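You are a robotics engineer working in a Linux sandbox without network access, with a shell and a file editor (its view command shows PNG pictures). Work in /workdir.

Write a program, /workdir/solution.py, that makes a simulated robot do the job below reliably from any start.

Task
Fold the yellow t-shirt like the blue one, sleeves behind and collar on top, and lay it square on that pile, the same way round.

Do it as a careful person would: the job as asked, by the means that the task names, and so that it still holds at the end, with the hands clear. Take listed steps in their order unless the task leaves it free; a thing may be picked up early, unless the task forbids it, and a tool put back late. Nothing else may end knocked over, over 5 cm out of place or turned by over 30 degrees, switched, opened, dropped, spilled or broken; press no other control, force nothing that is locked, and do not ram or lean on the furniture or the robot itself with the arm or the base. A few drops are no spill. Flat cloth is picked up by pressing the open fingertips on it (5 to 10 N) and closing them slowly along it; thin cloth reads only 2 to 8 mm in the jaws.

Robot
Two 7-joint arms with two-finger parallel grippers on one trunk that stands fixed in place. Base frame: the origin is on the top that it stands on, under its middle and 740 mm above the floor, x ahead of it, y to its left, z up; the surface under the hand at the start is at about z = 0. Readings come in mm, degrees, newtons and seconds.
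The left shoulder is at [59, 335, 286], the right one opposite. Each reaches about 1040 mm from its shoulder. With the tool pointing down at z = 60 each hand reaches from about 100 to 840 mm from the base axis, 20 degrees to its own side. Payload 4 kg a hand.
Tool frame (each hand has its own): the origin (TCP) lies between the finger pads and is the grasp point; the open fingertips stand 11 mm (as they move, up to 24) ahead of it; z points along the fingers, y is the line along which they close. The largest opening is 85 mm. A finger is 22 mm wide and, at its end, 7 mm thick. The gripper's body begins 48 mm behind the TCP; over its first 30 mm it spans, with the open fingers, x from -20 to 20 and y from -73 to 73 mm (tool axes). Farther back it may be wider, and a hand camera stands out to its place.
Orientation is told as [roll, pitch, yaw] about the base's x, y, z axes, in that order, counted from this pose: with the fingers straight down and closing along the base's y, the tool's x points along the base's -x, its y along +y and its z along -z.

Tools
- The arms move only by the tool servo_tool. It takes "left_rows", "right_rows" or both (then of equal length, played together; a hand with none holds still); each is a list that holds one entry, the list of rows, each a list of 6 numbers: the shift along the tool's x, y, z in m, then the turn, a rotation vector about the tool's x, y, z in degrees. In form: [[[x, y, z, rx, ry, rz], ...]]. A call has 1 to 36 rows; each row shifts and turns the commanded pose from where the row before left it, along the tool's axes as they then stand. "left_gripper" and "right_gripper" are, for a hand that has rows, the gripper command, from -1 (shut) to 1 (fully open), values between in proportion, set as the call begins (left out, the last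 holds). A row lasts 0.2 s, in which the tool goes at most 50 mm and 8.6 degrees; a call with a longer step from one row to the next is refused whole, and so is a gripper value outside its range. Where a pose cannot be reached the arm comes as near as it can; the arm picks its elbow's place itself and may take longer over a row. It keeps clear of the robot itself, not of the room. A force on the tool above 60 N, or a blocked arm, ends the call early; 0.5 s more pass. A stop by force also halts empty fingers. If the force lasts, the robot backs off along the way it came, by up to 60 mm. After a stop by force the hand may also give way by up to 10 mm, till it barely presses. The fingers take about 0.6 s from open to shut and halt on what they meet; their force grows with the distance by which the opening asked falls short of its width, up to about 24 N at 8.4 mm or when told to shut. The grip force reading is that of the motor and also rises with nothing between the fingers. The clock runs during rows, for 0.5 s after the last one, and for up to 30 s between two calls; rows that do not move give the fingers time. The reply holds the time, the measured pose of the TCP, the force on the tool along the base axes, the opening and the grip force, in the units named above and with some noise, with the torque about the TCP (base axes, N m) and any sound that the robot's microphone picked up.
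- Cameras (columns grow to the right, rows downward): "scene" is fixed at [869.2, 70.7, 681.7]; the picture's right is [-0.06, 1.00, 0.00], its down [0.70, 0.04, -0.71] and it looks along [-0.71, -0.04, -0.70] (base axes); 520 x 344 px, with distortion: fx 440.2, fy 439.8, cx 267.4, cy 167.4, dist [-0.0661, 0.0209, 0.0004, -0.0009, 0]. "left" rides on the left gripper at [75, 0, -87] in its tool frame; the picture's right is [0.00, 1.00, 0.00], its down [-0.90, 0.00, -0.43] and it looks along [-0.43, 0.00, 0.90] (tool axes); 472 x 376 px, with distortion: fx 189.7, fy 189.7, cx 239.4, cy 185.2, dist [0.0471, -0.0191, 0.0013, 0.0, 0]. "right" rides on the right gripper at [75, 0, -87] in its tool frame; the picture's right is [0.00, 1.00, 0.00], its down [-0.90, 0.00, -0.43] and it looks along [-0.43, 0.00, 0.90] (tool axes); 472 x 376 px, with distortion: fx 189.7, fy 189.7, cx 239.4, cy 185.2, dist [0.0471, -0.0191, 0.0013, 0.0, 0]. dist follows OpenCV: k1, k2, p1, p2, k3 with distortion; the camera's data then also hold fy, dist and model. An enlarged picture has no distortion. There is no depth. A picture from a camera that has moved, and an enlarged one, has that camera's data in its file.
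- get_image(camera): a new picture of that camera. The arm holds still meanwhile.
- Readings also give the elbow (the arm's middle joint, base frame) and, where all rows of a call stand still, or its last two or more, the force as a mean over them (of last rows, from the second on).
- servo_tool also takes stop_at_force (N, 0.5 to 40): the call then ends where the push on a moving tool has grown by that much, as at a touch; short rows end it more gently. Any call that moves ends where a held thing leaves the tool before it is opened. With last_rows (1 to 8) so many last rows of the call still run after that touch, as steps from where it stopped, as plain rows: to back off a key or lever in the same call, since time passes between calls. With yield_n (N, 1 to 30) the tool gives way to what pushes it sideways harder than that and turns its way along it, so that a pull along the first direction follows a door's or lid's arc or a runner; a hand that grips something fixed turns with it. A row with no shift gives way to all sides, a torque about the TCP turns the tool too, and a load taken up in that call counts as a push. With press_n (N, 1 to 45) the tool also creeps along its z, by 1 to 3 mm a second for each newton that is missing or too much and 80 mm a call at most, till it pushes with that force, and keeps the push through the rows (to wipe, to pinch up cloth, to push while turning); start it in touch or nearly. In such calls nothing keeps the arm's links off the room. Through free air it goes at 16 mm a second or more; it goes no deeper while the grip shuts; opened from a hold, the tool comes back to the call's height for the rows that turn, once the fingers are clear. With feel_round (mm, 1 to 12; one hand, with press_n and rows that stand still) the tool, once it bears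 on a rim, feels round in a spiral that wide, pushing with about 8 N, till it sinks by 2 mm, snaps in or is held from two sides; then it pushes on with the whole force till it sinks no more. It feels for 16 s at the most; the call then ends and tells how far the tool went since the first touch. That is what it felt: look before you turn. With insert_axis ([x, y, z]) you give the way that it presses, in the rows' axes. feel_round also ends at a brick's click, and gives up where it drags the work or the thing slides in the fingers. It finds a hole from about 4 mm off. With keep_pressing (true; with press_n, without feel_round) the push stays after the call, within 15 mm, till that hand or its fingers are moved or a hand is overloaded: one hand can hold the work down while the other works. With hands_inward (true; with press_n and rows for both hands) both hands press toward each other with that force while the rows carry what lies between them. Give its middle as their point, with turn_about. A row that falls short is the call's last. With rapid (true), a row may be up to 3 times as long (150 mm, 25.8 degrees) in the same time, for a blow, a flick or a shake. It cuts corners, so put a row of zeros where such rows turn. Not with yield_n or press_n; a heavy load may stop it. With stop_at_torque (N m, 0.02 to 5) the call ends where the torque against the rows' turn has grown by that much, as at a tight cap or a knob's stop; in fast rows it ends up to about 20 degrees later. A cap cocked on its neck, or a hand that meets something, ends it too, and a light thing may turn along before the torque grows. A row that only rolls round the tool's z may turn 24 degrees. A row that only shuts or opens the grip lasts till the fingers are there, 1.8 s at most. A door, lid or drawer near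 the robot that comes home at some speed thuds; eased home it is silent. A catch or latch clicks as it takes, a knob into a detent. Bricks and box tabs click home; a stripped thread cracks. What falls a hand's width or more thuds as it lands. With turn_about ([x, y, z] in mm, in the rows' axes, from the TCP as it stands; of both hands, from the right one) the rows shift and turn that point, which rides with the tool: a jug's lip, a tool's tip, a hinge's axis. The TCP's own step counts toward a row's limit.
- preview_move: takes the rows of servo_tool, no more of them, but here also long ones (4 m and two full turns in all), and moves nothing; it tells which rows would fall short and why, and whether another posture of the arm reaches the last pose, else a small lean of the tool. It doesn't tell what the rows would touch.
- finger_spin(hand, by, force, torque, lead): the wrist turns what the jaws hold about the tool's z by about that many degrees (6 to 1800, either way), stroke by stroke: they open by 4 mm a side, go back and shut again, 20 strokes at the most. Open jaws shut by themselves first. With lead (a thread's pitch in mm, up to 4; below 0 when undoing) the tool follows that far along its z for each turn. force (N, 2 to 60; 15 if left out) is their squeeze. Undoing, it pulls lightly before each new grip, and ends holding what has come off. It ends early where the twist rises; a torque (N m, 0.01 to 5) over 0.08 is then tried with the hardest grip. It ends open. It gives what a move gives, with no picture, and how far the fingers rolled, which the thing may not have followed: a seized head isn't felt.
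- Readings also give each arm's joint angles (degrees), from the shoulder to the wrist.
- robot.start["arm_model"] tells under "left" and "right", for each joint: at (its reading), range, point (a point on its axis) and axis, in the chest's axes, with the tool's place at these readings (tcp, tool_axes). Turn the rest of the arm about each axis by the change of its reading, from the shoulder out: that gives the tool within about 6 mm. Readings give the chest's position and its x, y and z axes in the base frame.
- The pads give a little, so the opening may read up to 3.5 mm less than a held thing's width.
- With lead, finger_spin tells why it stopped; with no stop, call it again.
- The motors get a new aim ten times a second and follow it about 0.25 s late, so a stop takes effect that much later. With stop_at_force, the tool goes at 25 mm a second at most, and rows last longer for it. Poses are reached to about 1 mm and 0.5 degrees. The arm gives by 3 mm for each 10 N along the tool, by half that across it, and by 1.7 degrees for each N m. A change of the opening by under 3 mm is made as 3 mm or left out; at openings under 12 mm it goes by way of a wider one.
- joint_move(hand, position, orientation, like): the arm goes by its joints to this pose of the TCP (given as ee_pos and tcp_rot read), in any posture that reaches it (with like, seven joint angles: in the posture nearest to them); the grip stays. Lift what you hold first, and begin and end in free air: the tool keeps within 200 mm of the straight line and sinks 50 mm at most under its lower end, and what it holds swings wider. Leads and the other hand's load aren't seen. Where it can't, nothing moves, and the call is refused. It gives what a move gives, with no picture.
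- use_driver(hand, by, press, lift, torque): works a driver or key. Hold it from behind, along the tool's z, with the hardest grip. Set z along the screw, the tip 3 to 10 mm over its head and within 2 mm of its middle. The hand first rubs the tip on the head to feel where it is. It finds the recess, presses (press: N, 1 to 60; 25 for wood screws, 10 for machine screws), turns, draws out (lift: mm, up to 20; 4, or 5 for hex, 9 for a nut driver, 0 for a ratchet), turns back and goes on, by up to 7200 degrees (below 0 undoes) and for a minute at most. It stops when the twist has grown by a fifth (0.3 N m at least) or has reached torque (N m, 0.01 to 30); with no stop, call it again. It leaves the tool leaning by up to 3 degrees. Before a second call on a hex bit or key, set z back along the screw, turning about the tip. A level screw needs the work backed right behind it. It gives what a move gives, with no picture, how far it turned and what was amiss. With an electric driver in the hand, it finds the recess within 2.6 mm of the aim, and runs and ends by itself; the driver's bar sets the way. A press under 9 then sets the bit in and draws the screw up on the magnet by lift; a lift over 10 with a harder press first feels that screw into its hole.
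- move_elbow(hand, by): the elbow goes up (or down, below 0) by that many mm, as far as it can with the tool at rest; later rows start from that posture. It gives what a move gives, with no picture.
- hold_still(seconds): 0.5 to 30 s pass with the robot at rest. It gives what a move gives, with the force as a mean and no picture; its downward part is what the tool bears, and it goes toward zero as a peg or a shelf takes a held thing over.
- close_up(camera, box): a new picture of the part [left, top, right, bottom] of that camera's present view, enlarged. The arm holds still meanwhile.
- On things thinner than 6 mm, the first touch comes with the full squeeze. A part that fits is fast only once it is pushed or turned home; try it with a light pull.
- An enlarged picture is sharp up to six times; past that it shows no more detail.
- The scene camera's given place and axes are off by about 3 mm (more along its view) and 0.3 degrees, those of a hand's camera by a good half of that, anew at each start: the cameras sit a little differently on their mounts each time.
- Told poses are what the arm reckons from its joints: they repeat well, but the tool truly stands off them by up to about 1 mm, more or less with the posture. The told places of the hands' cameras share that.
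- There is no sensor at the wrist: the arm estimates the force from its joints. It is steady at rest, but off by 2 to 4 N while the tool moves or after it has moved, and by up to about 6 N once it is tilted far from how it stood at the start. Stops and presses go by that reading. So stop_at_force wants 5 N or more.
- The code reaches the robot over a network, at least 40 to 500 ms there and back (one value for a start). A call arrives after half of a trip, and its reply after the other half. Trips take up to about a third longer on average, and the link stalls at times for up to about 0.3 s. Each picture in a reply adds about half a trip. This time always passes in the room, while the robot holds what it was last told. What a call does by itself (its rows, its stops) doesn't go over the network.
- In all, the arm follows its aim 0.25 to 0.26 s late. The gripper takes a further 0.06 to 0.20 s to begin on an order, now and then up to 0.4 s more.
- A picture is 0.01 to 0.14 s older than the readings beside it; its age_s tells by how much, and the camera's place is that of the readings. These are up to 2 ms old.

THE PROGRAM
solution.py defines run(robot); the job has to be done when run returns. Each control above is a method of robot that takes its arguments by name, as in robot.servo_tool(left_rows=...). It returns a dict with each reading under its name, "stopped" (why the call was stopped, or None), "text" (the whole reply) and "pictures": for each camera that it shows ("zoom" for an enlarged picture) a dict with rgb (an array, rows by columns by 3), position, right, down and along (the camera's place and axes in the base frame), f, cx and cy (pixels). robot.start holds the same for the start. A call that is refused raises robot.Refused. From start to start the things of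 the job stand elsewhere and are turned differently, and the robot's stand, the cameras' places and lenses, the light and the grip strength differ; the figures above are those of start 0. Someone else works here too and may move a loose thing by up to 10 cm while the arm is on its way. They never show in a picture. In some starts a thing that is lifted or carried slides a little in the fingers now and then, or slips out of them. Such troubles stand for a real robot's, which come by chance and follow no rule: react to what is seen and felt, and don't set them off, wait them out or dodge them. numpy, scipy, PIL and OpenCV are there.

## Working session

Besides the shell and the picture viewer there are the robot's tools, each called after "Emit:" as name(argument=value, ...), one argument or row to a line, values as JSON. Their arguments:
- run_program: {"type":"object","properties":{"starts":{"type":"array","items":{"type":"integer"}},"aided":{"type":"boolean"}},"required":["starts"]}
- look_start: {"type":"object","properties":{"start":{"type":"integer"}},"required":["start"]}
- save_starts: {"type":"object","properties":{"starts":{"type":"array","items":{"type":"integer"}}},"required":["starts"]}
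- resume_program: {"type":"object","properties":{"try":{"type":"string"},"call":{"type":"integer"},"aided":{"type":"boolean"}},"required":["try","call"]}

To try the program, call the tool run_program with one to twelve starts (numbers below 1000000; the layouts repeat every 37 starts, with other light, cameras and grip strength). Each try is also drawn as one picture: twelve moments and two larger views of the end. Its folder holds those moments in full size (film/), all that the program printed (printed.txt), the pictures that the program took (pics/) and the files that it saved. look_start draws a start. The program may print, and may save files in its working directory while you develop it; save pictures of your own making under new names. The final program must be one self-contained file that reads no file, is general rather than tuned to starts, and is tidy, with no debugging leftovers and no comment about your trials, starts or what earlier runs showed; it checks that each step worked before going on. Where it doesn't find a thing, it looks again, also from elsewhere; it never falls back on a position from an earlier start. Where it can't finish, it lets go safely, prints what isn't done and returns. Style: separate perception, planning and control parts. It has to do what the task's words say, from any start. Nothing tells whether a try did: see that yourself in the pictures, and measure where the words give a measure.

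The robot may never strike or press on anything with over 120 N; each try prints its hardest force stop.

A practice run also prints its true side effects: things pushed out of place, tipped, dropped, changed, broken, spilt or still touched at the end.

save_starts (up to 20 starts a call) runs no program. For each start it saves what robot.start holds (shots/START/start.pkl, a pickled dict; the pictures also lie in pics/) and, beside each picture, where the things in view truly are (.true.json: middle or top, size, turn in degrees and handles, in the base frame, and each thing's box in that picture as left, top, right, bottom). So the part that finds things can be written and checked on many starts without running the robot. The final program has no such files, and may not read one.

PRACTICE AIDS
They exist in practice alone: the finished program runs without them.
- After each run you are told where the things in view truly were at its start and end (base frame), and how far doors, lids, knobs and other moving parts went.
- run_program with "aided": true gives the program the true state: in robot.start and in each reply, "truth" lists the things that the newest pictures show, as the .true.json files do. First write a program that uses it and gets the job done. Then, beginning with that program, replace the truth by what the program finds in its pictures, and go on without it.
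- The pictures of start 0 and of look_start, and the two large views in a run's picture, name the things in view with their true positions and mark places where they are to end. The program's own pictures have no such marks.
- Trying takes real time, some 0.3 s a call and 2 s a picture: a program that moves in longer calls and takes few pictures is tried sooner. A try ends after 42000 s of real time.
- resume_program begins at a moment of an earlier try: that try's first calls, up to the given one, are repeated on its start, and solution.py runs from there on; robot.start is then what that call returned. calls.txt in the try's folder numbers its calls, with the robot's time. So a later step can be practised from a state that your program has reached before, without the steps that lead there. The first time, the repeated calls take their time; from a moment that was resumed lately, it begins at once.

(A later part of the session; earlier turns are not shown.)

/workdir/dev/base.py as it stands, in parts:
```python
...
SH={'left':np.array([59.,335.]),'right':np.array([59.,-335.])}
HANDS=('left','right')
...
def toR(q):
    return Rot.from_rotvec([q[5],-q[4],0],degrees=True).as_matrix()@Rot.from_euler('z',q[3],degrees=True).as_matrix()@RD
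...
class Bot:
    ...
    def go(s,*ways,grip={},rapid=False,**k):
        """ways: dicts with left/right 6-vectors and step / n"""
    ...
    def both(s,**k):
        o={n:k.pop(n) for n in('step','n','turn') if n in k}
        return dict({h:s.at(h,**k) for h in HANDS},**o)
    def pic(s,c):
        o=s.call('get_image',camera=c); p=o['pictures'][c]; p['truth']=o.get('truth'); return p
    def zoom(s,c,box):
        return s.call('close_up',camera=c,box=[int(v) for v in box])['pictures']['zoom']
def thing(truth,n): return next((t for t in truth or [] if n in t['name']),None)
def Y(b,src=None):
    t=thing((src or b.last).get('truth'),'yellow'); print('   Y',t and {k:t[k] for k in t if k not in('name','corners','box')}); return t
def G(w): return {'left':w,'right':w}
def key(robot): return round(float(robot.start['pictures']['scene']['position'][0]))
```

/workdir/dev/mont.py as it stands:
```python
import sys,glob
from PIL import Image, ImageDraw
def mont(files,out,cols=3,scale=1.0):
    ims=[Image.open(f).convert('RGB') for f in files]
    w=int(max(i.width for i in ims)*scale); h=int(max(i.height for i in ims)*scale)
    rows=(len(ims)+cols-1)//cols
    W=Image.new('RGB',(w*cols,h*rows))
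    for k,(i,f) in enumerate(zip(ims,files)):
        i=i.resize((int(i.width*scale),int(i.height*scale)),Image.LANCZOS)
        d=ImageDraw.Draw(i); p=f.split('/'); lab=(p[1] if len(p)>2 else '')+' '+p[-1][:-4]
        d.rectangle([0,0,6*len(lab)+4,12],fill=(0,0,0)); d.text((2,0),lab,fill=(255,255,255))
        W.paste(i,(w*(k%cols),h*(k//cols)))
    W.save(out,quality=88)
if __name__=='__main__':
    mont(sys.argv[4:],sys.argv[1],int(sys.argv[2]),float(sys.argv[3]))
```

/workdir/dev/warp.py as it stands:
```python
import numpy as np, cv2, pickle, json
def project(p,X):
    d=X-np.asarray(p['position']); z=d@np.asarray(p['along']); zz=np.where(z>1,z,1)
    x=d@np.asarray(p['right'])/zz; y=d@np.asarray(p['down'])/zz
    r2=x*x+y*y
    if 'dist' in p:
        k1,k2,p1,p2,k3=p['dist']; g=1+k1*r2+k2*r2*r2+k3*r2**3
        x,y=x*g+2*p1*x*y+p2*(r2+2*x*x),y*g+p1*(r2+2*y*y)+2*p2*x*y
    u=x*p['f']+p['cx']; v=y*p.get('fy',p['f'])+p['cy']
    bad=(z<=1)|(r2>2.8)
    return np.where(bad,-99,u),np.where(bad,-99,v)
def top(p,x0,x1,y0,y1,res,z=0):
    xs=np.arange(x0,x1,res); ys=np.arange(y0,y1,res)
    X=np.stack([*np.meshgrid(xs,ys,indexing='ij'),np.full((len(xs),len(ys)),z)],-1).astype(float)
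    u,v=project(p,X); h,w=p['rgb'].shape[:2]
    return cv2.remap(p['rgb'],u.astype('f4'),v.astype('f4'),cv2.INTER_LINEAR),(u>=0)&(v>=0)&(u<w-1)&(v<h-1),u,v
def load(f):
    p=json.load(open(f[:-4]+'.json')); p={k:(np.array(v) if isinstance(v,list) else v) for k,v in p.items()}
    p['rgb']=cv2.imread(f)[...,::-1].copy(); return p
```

View /workdir/tmp/m.jpg

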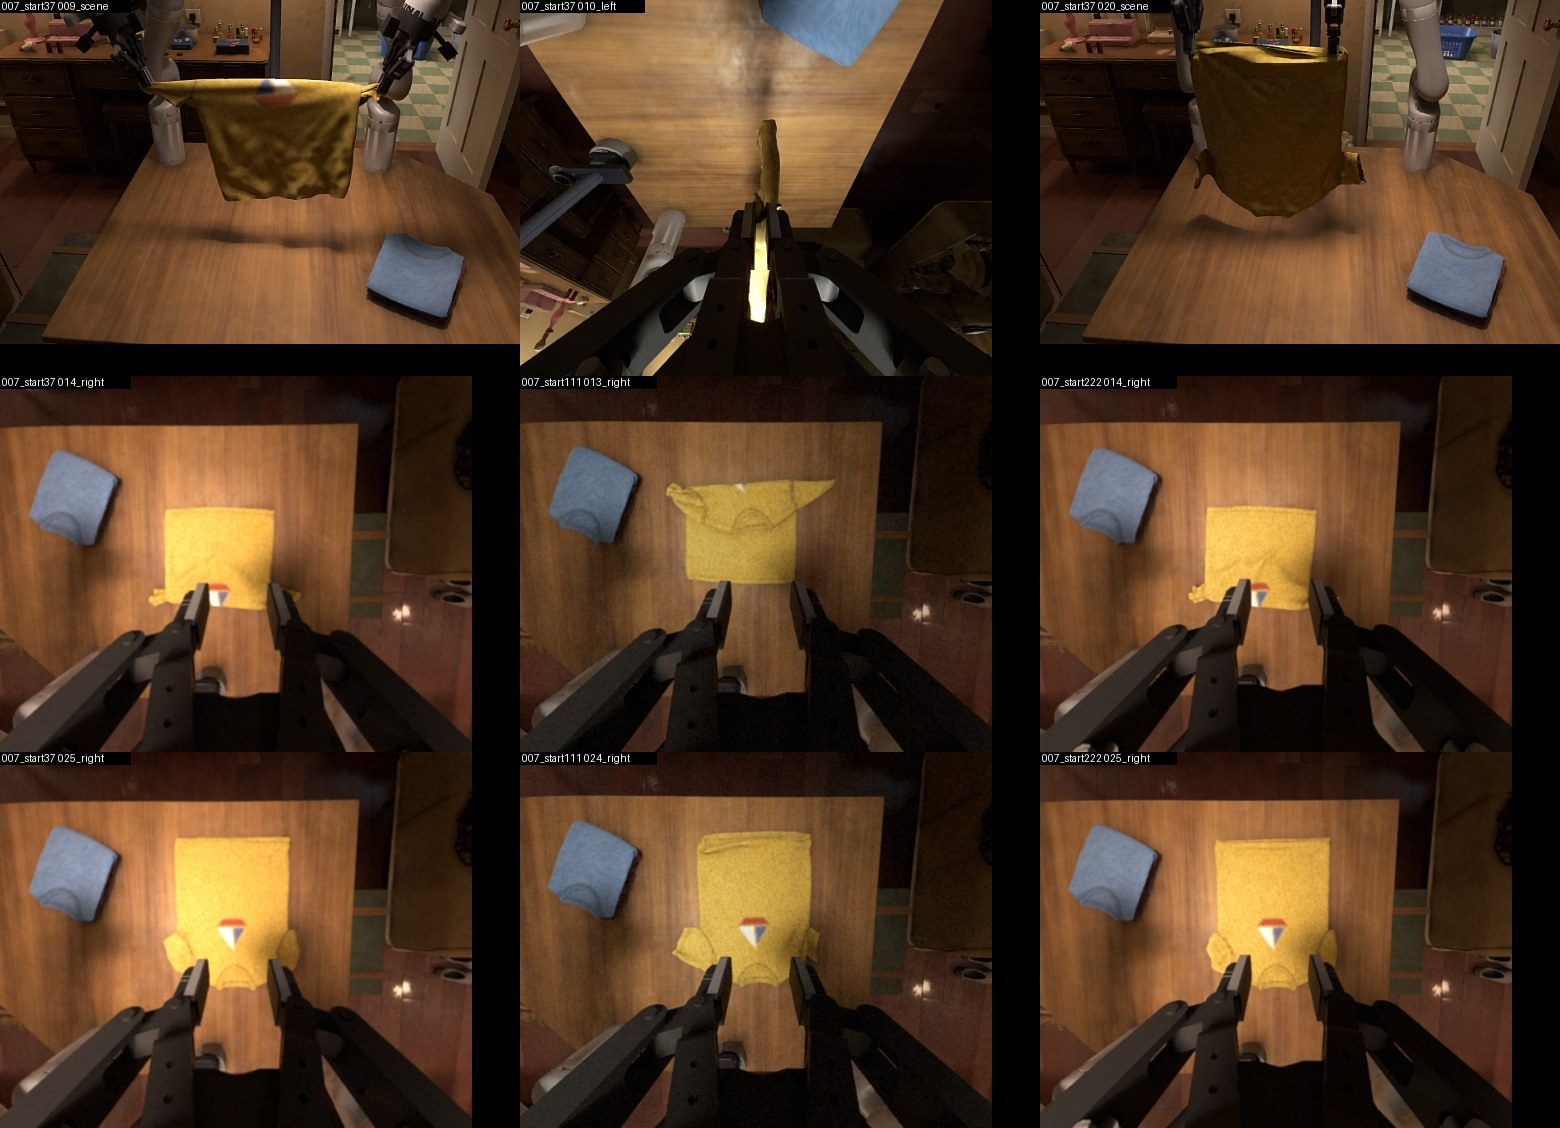

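```bash
cd /workdir; python3 - <<'E'
import sys; sys.path.insert(0,'dev')
from warp import *
o=[]
for f in['runs/007_start111/pics/024_right.png','runs/007_start111/pics/013_right.png']:
    p=load(f); im,ok,u,v=top(p,180,700,-400,240,0.8,2)
    for x in range(200,700,50): cv2.putText(im,str(x),(0,int((x-180)/.8)+4),0,.4,(255,255,255)); cv2.line(im,(30,int((x-180)/.8)),(45,int((x-180)/.8)),(255,255,255))
    for y in range(-350,240,50): cv2.putText(im,str(y),(int((y+400)/.8)-12,645),0,.4,(255,255,255)); cv2.line(im,(int((y+400)/.8),620),(int((y+400)/.8),632),(255,255,255))
    o.append(im)
cv2.imwrite('tmp/m.jpg',np.hstack(o)[...,::-1])
E
```

```text
(no output)
```

View /workdir/tmp/m.jpg

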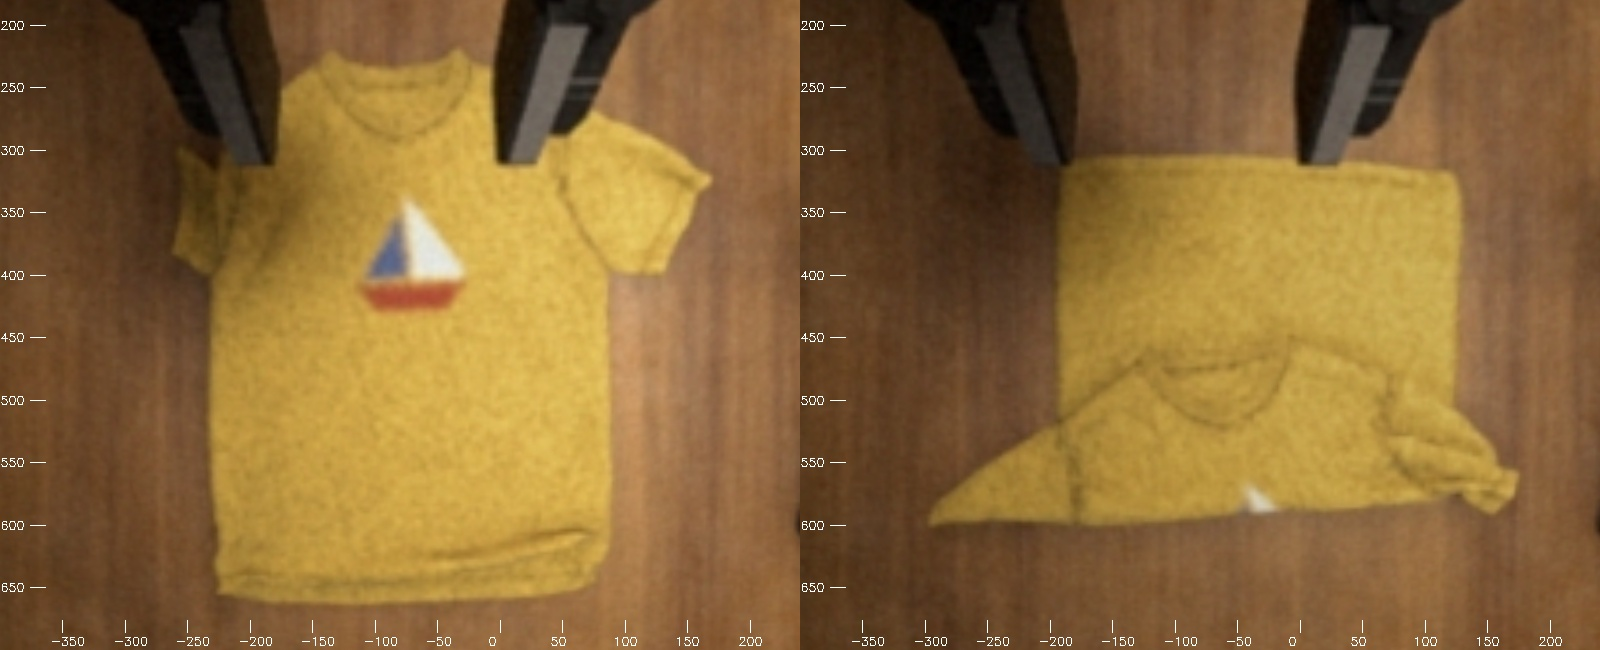

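```bash
cd /workdir; sed -i "1a _LOG=open('log.txt','w',buffering=1)\n_print=print\ndef print(*a): _print(*a,file=_LOG)" dev/base.py
cat >> dev/base.py <<'E'
def project(p,X):
    d=X-np.asarray(p['position']); z=d@np.asarray(p['along']); zz=np.where(z>1,z,1)
    x=d@np.asarray(p['right'])/zz; y=d@np.asarray(p['down'])/zz
    r2=x*x+y*y
    if 'dist' in p:
        k1,k2,p1,p2,k3=p['dist']; g=1+k1*r2+k2*r2*r2+k3*r2**3
        x,y=x*g+2*p1*x*y+p2*(r2+2*x*x),y*g+p1*(r2+2*y*y)+2*p2*x*y
    u=x*p['f']+p['cx']; v=y*p.get('fy',p['f'])+p['cy']
    bad=(z<=1)|(r2>2.8)
    return np.where(bad,-99,u),np.where(bad,-99,v)
def outline(p,z=4):
    xs=np.arange(50,900,1.5); ys=np.arange(-450,600,1.5)
    X=np.stack([*np.meshgrid(xs,ys,indexing='ij'),np.full((len(xs),len(ys)),z)],-1).astype(float)
    u,v=project(p,X); im=cv2.remap(p['rgb'],u.astype('f4'),v.astype('f4'),cv2.INTER_LINEAR).astype('f4')
    im=cv2.GaussianBlur(im,(0,0),1.0); r,g,b=im[...,0],im[...,1],im[...,2]
    m=((g-b)>0.6*(r-b))&((r-b)>0.4*r)&(r>50)
    m=cv2.morphologyEx(m.astype('u1'),cv2.MORPH_OPEN,np.ones((3,3)))
    c=max(cv2.findContours(m,cv2.RETR_EXTERNAL,cv2.CHAIN_APPROX_NONE)[0],key=cv2.contourArea)[:,0,::-1]
    return c*1.5+[50,-450]
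def unit(v): v=np.array(v,float); return v/np.linalg.norm(v)
def ang(v): return np.degrees(np.arctan2(v[1],v[0]))
def near(a,ref,per=360): return a+per*round((ref-a)/per)
def Q(h,p,H,psi,lean=(0,0)):
    """fingertip at p, H; adds the lean needed for reach"""
    lean=np.array(lean,float)
    for _ in range(40):
        z=toR([0,0,0,psi,*lean])[:,2]; w=np.array([*p,H])-z*334-[*SH[h],286]; r=np.linalg.norm(w)
        if r>715: lean+=unit(w[:2])
        elif r<275: lean-=unit(w[:2])
        else: break
    return np.array([*(np.array([*p,H])-z*24),psi,*lean])
E
cat > dev/e4.py <<'E'
def pinch(b,T,w=34,f=7):
    """T: hand -> (p,H,psi,lean)"""
    b.go({h:Q(h,t[0],t[1]+110,*t[2:]) for h,t in T.items()},{h:Q(h,t[0],t[1]+35,*t[2:]) for h,t in T.items()},dict({h:Q(h,t[0],t[1]+1.5,*t[2:]) for h,t in T.items()},step=15),rapid=True,grip=G(w))
    b.go({h:b.cmd[h] for h in T},grip=G(0),press_n=f)
def look(b,c=(450,-30),name='',w=30):
    up={h:b.cmd[h].copy() for h in HANDS}
    for h in HANDS: up[h][:3]-=toR(up[h])[:,2]*60
    b.go(b.both(n=2),up,{h:up[h]+[0,0,60,0,0,0] for h in HANDS},dict(left=[c[0],c[1]+40,400,90,0,0],right=[400,-400,300,-45,0,0]),rapid=True,grip=G(w))
    p=b.pic('left'); t=Y(b,p); z=b.zoom('left',[95,20,385,251]); pickle.dump(z,open(f'v_{name}.pkl','wb'))
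    return t,outline(z)
def run(robot):
    b=Bot(robot)
    V={1251:('C1',34,20,'two'),683:('C1',50,20,'one'),912:('C1',34,40,'two'),810:('C1',50,40,'one'),40:('C1',34,0,'one'),
       921:('C2',34,20,'two'),807:('C2',50,20,'one'),778:('C2',34,40,'one'),944:('C2',50,40,'two'),882:('C2',34,0,'two')}[key(robot)]
    mode,w,rl,fin=V; _print(V)
    blue=thing(robot.start['truth'],'blue') or dict(centre=[540,350,31],yaw=64)
    b.go(dict(left=[422,180,200,90,0,-8],right=[488,-100,200,-90,0,8]),rapid=True,grip=G(34))
    pinch(b,dict(left=([422,131],2,90,(0,-8)),right=([488,-57],1,-90,(0,8))))
    b.go(b.both(dz=100),dict(left=[420,215,420,90,0,-20],right=[420,-215,420,-90,0,20],step=80),
         dict(left=[620,160,380,90,0,-15],right=[620,-310,380,-90,0,15],step=60),dict(left=[600,160,310,90,0,-15],right=[600,-310,310,-90,0,15],step=60),
         dict(left=[340,160,35,90,0,-10],right=[340,-310,35,-90,-5,5],step=48),rapid=True)
    t,_=look(b,name='a')
    c=np.array(sorted(t['own_corners'][:2],key=lambda p:-p[1]))[:,:2]
    d=unit(c[0]-c[1]); psi=ang(d); n=np.array([-d[1],d[0]]); n*=np.sign(n@(t['centre'][:2]-c[0]))
    pinch(b,dict(left=(c[0]-d*14+n*8,0,psi,(0,0)),right=(c[1]+d*14+n*8,0,psi-180,(0,0))))
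    P=lambda x,H,**k:dict(left=Q('left',[x,112],H,90),right=Q('right',[x,-172],H,-90),**k)
    b.go(b.both(dz=100,dx=-30),P(400,465,step=70),P(245,455,step=60),P(265,410,step=40),P(500,215,step=48),P(680,8,step=48),rapid=True)
    t,o=look(b,name='b')
    c=np.array(sorted(t['own_corners'][:2],key=lambda p:-p[1]))[:,:2]
    v=unit(c.mean(0)-t['neck'][:2]); u=np.array([-v[1],v[0]])
    O=c.mean(0); ov=(o-O)@v; ou=(o-O)@u; mid=(ov<-40)&(ov>-220); O=O+u*(ou[mid].max()+ou[mid].min())/2
    ou=(o-O)@u; O=O+v*ov.min(); ov=(o-O)@v
    print('frame',O,v,ov.max(),ou[mid].max())
    a=92
    def crease(sg):
        k=abs(ou-sg*a)<3; v0,v1=ov[k].min()+10,ov[k].max()-10
        hn,hf=('left','right') if sg>0 else('right','left'); psi=ang(v)
        def W(s,H,l=0,Hh=None,**k):
            return dict({hn:Q(hn,O+u*sg*(a+s)+v*(v0-(3 if H>5 else 0)),H,psi,-u*sg*l),hf:Q(hf,O+u*sg*(a+s)+v*(v1+(3 if H>5 else 0)),H if Hh is None else Hh,psi,-u*sg*l)},**k)
        b.go(W(0,200),rapid=True,grip=G(w))
        pinch(b,{hn:(O+u*sg*a+v*v0,0,psi,(0,0)),hf:(O+u*sg*a+v*v1,0,psi,(0,0))},w)
        return W
    e=6+rl*0.15
    if mode=='C1':
        W=crease(1)
        b.go(W(-25,70),W(-95,165,step=35),W(-100,165,n=2)); b.pic('scene')
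        b.go(W(-75,80,rl/2,step=25),W(-30,35,rl,step=25),W(10,e,rl,step=20)); Y(b)
        look(b,name='c1',w=20)
        W=crease(-1)
        b.go(W(-20,60),W(-80,125,Hh=100,step=30),W(-85,125,Hh=100,n=2)); b.pic('scene')
        b.go(W(-65,70,rl/2,step=25),W(-30,35,rl,step=25),W(3,e,rl,step=20)); Y(b)
    else:
        W=crease(1); B=-2*a
        b.go(W(-25,80),W(B+60,300),W(B+110,350,step=30),W(B+110,350,n=2)); b.pic('scene')
        b.go(W(B+50,262,step=25),W(B-25,200,step=25),W(B+20,185,step=25),W(B+95,130,rl/2,step=25),W(B+140,60,rl,step=25),W(0,e,rl,step=20)); Y(b)
    t,o=look(b,name='c2',w=20); b.pic('scene')
    (cx,cy),(w1,w2),an=cv2.minAreaRect(o.astype('f4')); d=np.array([np.cos(np.radians(an)),np.sin(np.radians(an))])
    if w1<w2: d=np.array([-d[1],d[0]])
    v=d*np.sign(d@v); u=np.array([-v[1],v[0]]); O=np.array([cx,cy]); O=O+v*((o-O)@v).min(); ov=(o-O)@v; ou=(o-O)@u
    k=abs(ov-229)<6; ul,ur=ou[k].max()-12,ou[k].min()+12; print('strip',w1,w2,ul,ur)
    psi=ang(u)
    pinch(b,dict(left=(O+v*229+u*ul,1,psi,(0,0)),right=(O+v*229+u*ur,1,psi-180,(0,0))),w)
    hw=(ul-ur)/2+1
    yaw=np.radians(blue['yaw']); pv=np.array([np.sin(yaw),-np.cos(yaw)]); PO=np.array(blue['centre'][:2])-pv*114
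    def W(O,v,s,H,l=0,hands=HANDS,**k):
        u=np.array([-v[1],v[0]])
        if len(hands)==1: return dict(left=Q('left',O+v*s,H,ang(u),-v*l),**k)
        return dict(left=Q('left',O+v*s+u*hw,H,ang(u),-v*l),right=Q('right',O+v*s-u*hw,H,ang(u)-180,-v*l),**k)
    O1=O+u*(ul+ur)/2
    def lay(O,v,z,hands=HANDS):
        return [W(O,v,0,z+250,0,hands,step=40),W(O,v,0,z+245,0,hands,n=2),W(O,v,40,z+205,0,hands,step=25),W(O,v,135,z+125,rl/2,hands,step=25),W(O,v,195,z+50,rl,hands,step=25),W(O,v,225,z+e+4,rl,hands,step=15)]
    b.go(W(O1,v,229,100,step=35),W(O1,v,229,290,step=45)); b.pic('scene')
    if fin=='two':
        b.go(*lay(PO,pv,42))
    else:
        b.go(*lay(O1+v*60,v,0))
        t,o=look(b,name='d',w=20); ov=(o-O1)@v; ou=(o-O1)@u; um=(ou.max()+ou.min())/2; ve=ov[abs(ou-um)<10].max()
        pinch(b,dict(left=(O1+u*um+v*(ve-(w/2-8)),1,ang(u),(0,0))),w)
        O2=O1+u*um
        b.go(W(O2,v,ve-40,100,0,['left'],step=35),W(O2,v,ve-180,290,0,['left'],step=45)); b.pic('scene')
        b.go(*lay(PO,pv,42,['left']))
    look(b,c=(520,330),name='e',w=20); b.pic('scene')
E
cat dev/base.py dev/e4.py > solution.py; python3 -c "
import ast;ast.parse(open('solution.py').read())"
```

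```text
(no output)
```

Emit:
run_program(
  starts=[37,74,111,148,185,222,259,296,333,370],
  aided=true,
)

```text
start 37: the program ran to its end; ended at 100 s after 41 calls; force stops 0; side effects: none; picture: runs/008_start37/film.png
truly, at the start (base frame, mm): yellow t-shirt middle [473.0, 36.0, 31.0], its own corners (two of the hem, then the upper outer ends) [[505.0, 41.0, 2.0], [478.0, 53.0, 1.0], [419.0, 128.0, 1.0], [476.0, -69.0, 2.0]], the middle of its top edge [427.0, 11.0, 2.0], 21% lying open; folded blue t-shirt middle [540.0, 350.0, 31.0], turned 64.0 degrees; folded red t-shirt middle [536.0, 356.0, 10.0], turned 61.0 degrees
truly, at the end (base frame, mm): yellow t-shirt middle [566.0, 345.0, 54.0], its own corners (two of the hem, then the upper outer ends) [[449.0, 311.0, 50.0], [538.0, 454.0, 42.0], [525.0, 404.0, 48.0], [497.0, 307.0, 46.0]], the middle of its top edge [456.0, 388.0, 44.0], 33% lying open; folded red t-shirt middle [536.0, 356.0, 10.0], turned 61.0 degrees
('C1', 34, 20, 'two')

start 74: the program ran to its end; ended at 123 s after 49 calls; force stops 0; side effects: none; picture: runs/008_start74/film.png
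truly, at the start (base frame, mm): yellow t-shirt middle [473.0, 36.0, 31.0], its own corners (two of the hem, then the upper outer ends) [[505.0, 41.0, 2.0], [478.0, 53.0, 1.0], [419.0, 128.0, 1.0], [476.0, -69.0, 2.0]], the middle of its top edge [427.0, 11.0, 2.0], 21% lying open; folded blue t-shirt middle [540.0, 350.0, 31.0], turned 64.0 degrees; folded red t-shirt middle [536.0, 356.0, 10.0], turned 61.0 degrees
truly, at the end (base frame, mm): yellow t-shirt middle [546.0, 353.0, 55.0], its own corners (two of the hem, then the upper outer ends) [[464.0, 308.0, 43.0], [468.0, 399.0, 43.0], [468.0, 461.0, 40.0], [474.0, 293.0, 44.0]], the middle of its top edge [467.0, 384.0, 51.0], 30% lying open; folded blue t-shirt middle [540.0, 350.0, 31.0], turned 64.0 degrees; folded red t-shirt middle [536.0, 356.0, 10.0], turned 61.0 degrees
('C1', 50, 20, 'one')

start 111: the program ran to its end; ended at 98 s after 41 calls; force stops 0; side effects: none; picture: runs/008_start111/film.png
truly, at the start (base frame, mm): yellow t-shirt middle [473.0, 36.0, 31.0], its own corners (two of the hem, then the upper outer ends) [[505.0, 40.0, 2.0], [478.0, 53.0, 1.0], [419.0, 128.0, 1.0], [476.0, -69.0, 2.0]], the middle of its top edge [427.0, 11.0, 2.0], 21% lying open; folded blue t-shirt middle [540.0, 350.0, 31.0], turned 64.0 degrees; folded red t-shirt middle [536.0, 356.0, 10.0], turned 61.0 degrees
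truly, at the end (base frame, mm): yellow t-shirt middle [558.0, 355.0, 44.0], its own corners (two of the hem, then the upper outer ends) [[499.0, 272.0, 18.0], [548.0, 460.0, 28.0], [513.0, 412.0, 42.0], [472.0, 263.0, 1.0]], the middle of its top edge [453.0, 449.0, 34.0], 42% lying open; folded blue t-shirt middle [540.0, 350.0, 31.0], turned 64.0 degrees; folded red t-shirt middle [536.0, 356.0, 10.0], turned 61.0 degrees
('C1', 34, 40, 'two')

start 148: the program ran to its end; ended at 133 s after 49 calls; force stops 0; side effects: none; picture: runs/008_start148/film.png
truly, at the start (base frame, mm): yellow t-shirt middle [473.0, 36.0, 31.0], its own corners (two of the hem, then the upper outer ends) [[505.0, 40.0, 2.0], [478.0, 53.0, 1.0], [419.0, 128.0, 1.0], [476.0, -69.0, 2.0]], the middle of its top edge [427.0, 11.0, 2.0], 21% lying open; folded blue t-shirt middle [540.0, 350.0, 31.0], turned 64.0 degrees; folded red t-shirt middle [536.0, 356.0, 10.0], turned 61.0 degrees
truly, at the end (base frame, mm): yellow t-shirt middle [539.0, 357.0, 58.0], its own corners (two of the hem, then the upper outer ends) [[495.0, 329.0, 49.0], [535.0, 386.0, 43.0], [476.0, 459.0, 33.0], [409.0, 304.0, 9.0]], the middle of its top edge [440.0, 404.0, 47.0], 32% lying open; folded blue t-shirt middle [540.0, 350.0, 31.0], turned 64.0 degrees; folded red t-shirt middle [536.0, 356.0, 10.0], turned 61.0 degrees
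('C1', 50, 40, 'one')

start 185: the program ran to its end; ended at 100 s after 49 calls; force stops 0; side effects: none; picture: runs/008_start185/film.png
truly, at the start (base frame, mm): yellow t-shirt middle [473.0, 36.0, 31.0], its own corners (two of the hem, then the upper outer ends) [[505.0, 41.0, 2.0], [478.0, 53.0, 1.0], [419.0, 128.0, 1.0], [476.0, -69.0, 2.0]], the middle of its top edge [427.0, 11.0, 2.0], 21% lying open; folded blue t-shirt middle [540.0, 350.0, 31.0], turned 64.0 degrees; folded red t-shirt middle [536.0, 356.0, 10.0], turned 61.0 degrees
truly, at the end (base frame, mm): yellow t-shirt middle [458.0, -20.0, 10.0], its own corners (two of the hem, then the upper outer ends) [[626.0, -190.0, 4.0], [692.0, 17.0, 2.0], [361.0, 29.0, 1.0], [337.0, -62.0, 1.0]], the middle of its top edge [277.0, -23.0, 2.0], 60% lying open; folded blue t-shirt middle [540.0, 350.0, 31.0], turned 64.0 degrees; folded red t-shirt middle [536.0, 356.0, 10.0], turned 61.0 degrees
('C1', 34, 0, 'one')

start 222: the program crashed; ended at 83 s after 31 calls; force stops 0; side effects: none; picture: runs/008_start222/film.png
truly, at the start (base frame, mm): yellow t-shirt middle [473.0, 36.0, 31.0], its own corners (two of the hem, then the upper outer ends) [[505.0, 40.0, 2.0], [478.0, 53.0, 1.0], [419.0, 128.0, 1.0], [476.0, -69.0, 2.0]], the middle of its top edge [427.0, 11.0, 2.0], 21% lying open; folded blue t-shirt middle [540.0, 350.0, 31.0], turned 64.0 degrees; folded red t-shirt middle [536.0, 356.0, 10.0], turned 61.0 degrees
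truly, at the end (base frame, mm): yellow t-shirt middle [475.0, -65.0, 16.0], its own corners (two of the hem, then the upper outer ends) [[691.0, -91.0, 3.0], [691.0, -24.0, 2.0], [380.0, -24.0, 6.0], [385.0, -18.0, 1.0]], the middle of its top edge [287.0, -67.0, 3.0], 31% lying open; folded blue t-shirt middle [540.0, 350.0, 31.0], turned 64.0 degrees; folded red t-shirt middle [536.0, 356.0, 10.0], turned 61.0 degrees
('C2', 34, 20, 'two')
Traceback (most recent call last):
  File "solution.py", line 187, in run
    look(b,c=(520,330),name='e',w=20); b.pic('scene')
    ~~~~^^^^^^^^^^^^^^^^^^^^^^^^^^^^^
  File "solution.py", line 115, in look
    return t,outline(z)
             ~~~~~~~^^^
  File "solution.py", line 92, in outline
    c=max(cv2.findContours(m,cv2.RETR_EXTERNAL,cv2.CHAIN_APPROX_NONE)[0],key=cv2.contourArea)[:,0,::-1]
      ~~~^^^^^^^^^^^^^^^^^^^^^^^^^^^^^^^^^^^^^^^^^^^^^^^^^^^^^^^^^^^^^^^^^^^^^^^^^^^^^^^^^^^^
ValueError: max() iterable argument is empty

start 259: the program ran to its end; ended at 90 s after 40 calls; force stops 0; side effects: none; picture: runs/008_start259/film.png
truly, at the start (base frame, mm): yellow t-shirt middle [473.0, 36.0, 31.0], its own corners (two of the hem, then the upper outer ends) [[505.0, 41.0, 2.0], [478.0, 53.0, 1.0], [419.0, 128.0, 1.0], [476.0, -69.0, 2.0]], the middle of its top edge [427.0, 11.0, 2.0], 21% lying open; folded blue t-shirt middle [540.0, 350.0, 31.0], turned 64.0 degrees; folded red t-shirt middle [536.0, 356.0, 10.0], turned 61.0 degrees
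truly, at the end (base frame, mm): yellow t-shirt middle [471.0, 280.0, 43.0], its own corners (two of the hem, then the upper outer ends) [[588.0, 302.0, 43.0], [653.0, 296.0, 51.0], [369.0, 246.0, 14.0], [373.0, 284.0, 1.0]], the middle of its top edge [385.0, 152.0, 18.0], 26% lying open; folded blue t-shirt middle [539.0, 352.0, 31.0], turned 61.0 degrees; folded red t-shirt middle [536.0, 357.0, 10.0], turned 61.0 degrees
('C2', 50, 20, 'one')

start 296: the program crashed; ended at 97 s after 39 calls; force stops 0; side effects: none; picture: runs/008_start296/film.png
truly, at the start (base frame, mm): yellow t-shirt middle [473.0, 36.0, 31.0], its own corners (two of the hem, then the upper outer ends) [[505.0, 40.0, 2.0], [478.0, 53.0, 1.0], [419.0, 128.0, 1.0], [476.0, -69.0, 2.0]], the middle of its top edge [427.0, 11.0, 2.0], 21% lying open; folded blue t-shirt middle [540.0, 350.0, 31.0], turned 64.0 degrees; folded red t-shirt middle [536.0, 356.0, 10.0], turned 61.0 degrees
truly, at the end (base frame, mm): yellow t-shirt middle [462.0, -67.0, 15.0], its own corners (two of the hem, then the upper outer ends) [[671.0, -25.0, 2.0], [667.0, -88.0, 22.0], [362.0, -23.0, 17.0], [395.0, -29.0, 1.0]], the middle of its top edge [281.0, -54.0, 15.0], 37% lying open; folded blue t-shirt middle [540.0, 350.0, 31.0], turned 64.0 degrees; folded red t-shirt middle [536.0, 356.0, 10.0], turned 61.0 degrees
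('C2', 34, 40, 'one')
Traceback (most recent call last):
  File "solution.py", line 187, in run
    look(b,c=(520,330),name='e',w=20); b.pic('scene')
    ~~~~^^^^^^^^^^^^^^^^^^^^^^^^^^^^^
  File "solution.py", line 115, in look
    return t,outline(z)
             ~~~~~~~^^^
  File "solution.py", line 92, in outline
    c=max(cv2.findContours(m,cv2.RETR_EXTERNAL,cv2.CHAIN_APPROX_NONE)[0],key=cv2.contourArea)[:,0,::-1]
      ~~~^^^^^^^^^^^^^^^^^^^^^^^^^^^^^^^^^^^^^^^^^^^^^^^^^^^^^^^^^^^^^^^^^^^^^^^^^^^^^^^^^^^^
ValueError: max() iterable argument is empty

start 333: the program crashed; ended at 53 s after 23 calls; force stops 0; side effects: none; picture: runs/008_start333/film.png
truly, at the start (base frame, mm): yellow t-shirt middle [473.0, 36.0, 31.0], its own corners (two of the hem, then the upper outer ends) [[505.0, 41.0, 2.0], [478.0, 53.0, 1.0], [419.0, 128.0, 1.0], [476.0, -69.0, 2.0]], the middle of its top edge [427.0, 11.0, 2.0], 21% lying open; folded blue t-shirt middle [540.0, 350.0, 31.0], turned 64.0 degrees; folded red t-shirt middle [536.0, 356.0, 10.0], turned 61.0 degrees
truly, at the end (base frame, mm): yellow t-shirt middle [466.0, -93.0, 17.0], its own corners (two of the hem, then the upper outer ends) [[695.0, -75.0, 2.0], [670.0, -82.0, 16.0], [339.0, -62.0, 16.0], [389.0, -4.0, 1.0]], the middle of its top edge [293.0, -58.0, 28.0], 31% lying open
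('C2', 50, 40, 'two')
Traceback (most recent call last):
  File "solution.py", line 165, in run
    k=abs(ov-229)<6; ul,ur=ou[k].max()-12,ou[k].min()+12; print('strip',w1,w2,ul,ur)
                           ~~~~~~~~~^^
ValueError: zero-size array to reduction operation maximum which has no identity

start 370: the program ran to its end; ended at 70 s after 32 calls; force stops 0; side effects: none; picture: runs/008_start370/film.png
truly, at the start (base frame, mm): yellow t-shirt middle [473.0, 36.0, 31.0], its own corners (two of the hem, then the upper outer ends) [[505.0, 40.0, 2.0], [478.0, 53.0, 1.0], [419.0, 128.0, 1.0], [476.0, -69.0, 2.0]], the middle of its top edge [427.0, 11.0, 2.0], 21% lying open; folded blue t-shirt middle [540.0, 350.0, 31.0], turned 64.0 degrees; folded red t-shirt middle [536.0, 356.0, 10.0], turned 61.0 degrees
truly, at the end (base frame, mm): yellow t-shirt middle [443.0, -43.0, 17.0], its own corners (two of the hem, then the upper outer ends) [[674.0, -35.0, 2.0], [633.0, 5.0, 2.0], [309.0, -5.0, 15.0], [382.0, -11.0, 1.0]], the middle of its top edge [261.0, -28.0, 12.0], 29% lying open; folded blue t-shirt middle [540.0, 350.0, 31.0], turned 64.0 degrees; folded red t-shirt middle [536.0, 356.0, 10.0], turned 61.0 degrees
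('C2', 34, 0, 'two')
```

```bash
cd /workdir; for s in 37 74 111 148 185 222 259 296 333 370; do echo $s $(grep -o '^# [0-9]* [a-z_]* [0-9.]*s' runs/008_start$s/log.txt | awk '{t+=$4} END{print t}') $(stat -c %y runs/008_start$s/film.png | cut -c12-19) $(grep -c TEXT runs/008_start$s/log.txt); done
cat > dev/views.py <<'E'
import sys,pickle,os; sys.path.insert(0,'dev')
from warp import *
def row(d,names,S=310):
    o=[]
    for n in names:
        f=f'{d}/v_{n}.pkl'; im=np.zeros((S,S,3),'u1')
        if os.path.exists(f):
            p=pickle.load(open(f,'rb'))
            im=(top(p,370,710,180,520,340/S,50) if n[0]=='e' else top(p,210,750,-300,240,540/S,4))[0][:S,:S].copy()
        cv2.putText(im,d.split('_')[-1][5:]+' '+n,(2,14),0,.5,(255,255,255)); o.append(im)
    return np.hstack(o)
cv2.imwrite('tmp/m.jpg',np.vstack([row(d,sys.argv[1].split(',')) for d in sys.argv[2:]])[...,::-1])
E
python3 dev/views.py b,c1,c2,d,e runs/008_start{37,74,111,148,185}
```

```text
37 1509.7 00:00:00 1
74 1557.3 00:00:00 0
111 1414.3 00:00:00 1
148 1629.2 00:00:00 16
185 913 00:00:00 6
222 763.8 00:00:00 5
259 1144.4 00:00:00 12
296 855.3 00:00:00 5
333 783.8 00:00:00 2
370 714.3 00:00:00 7
```

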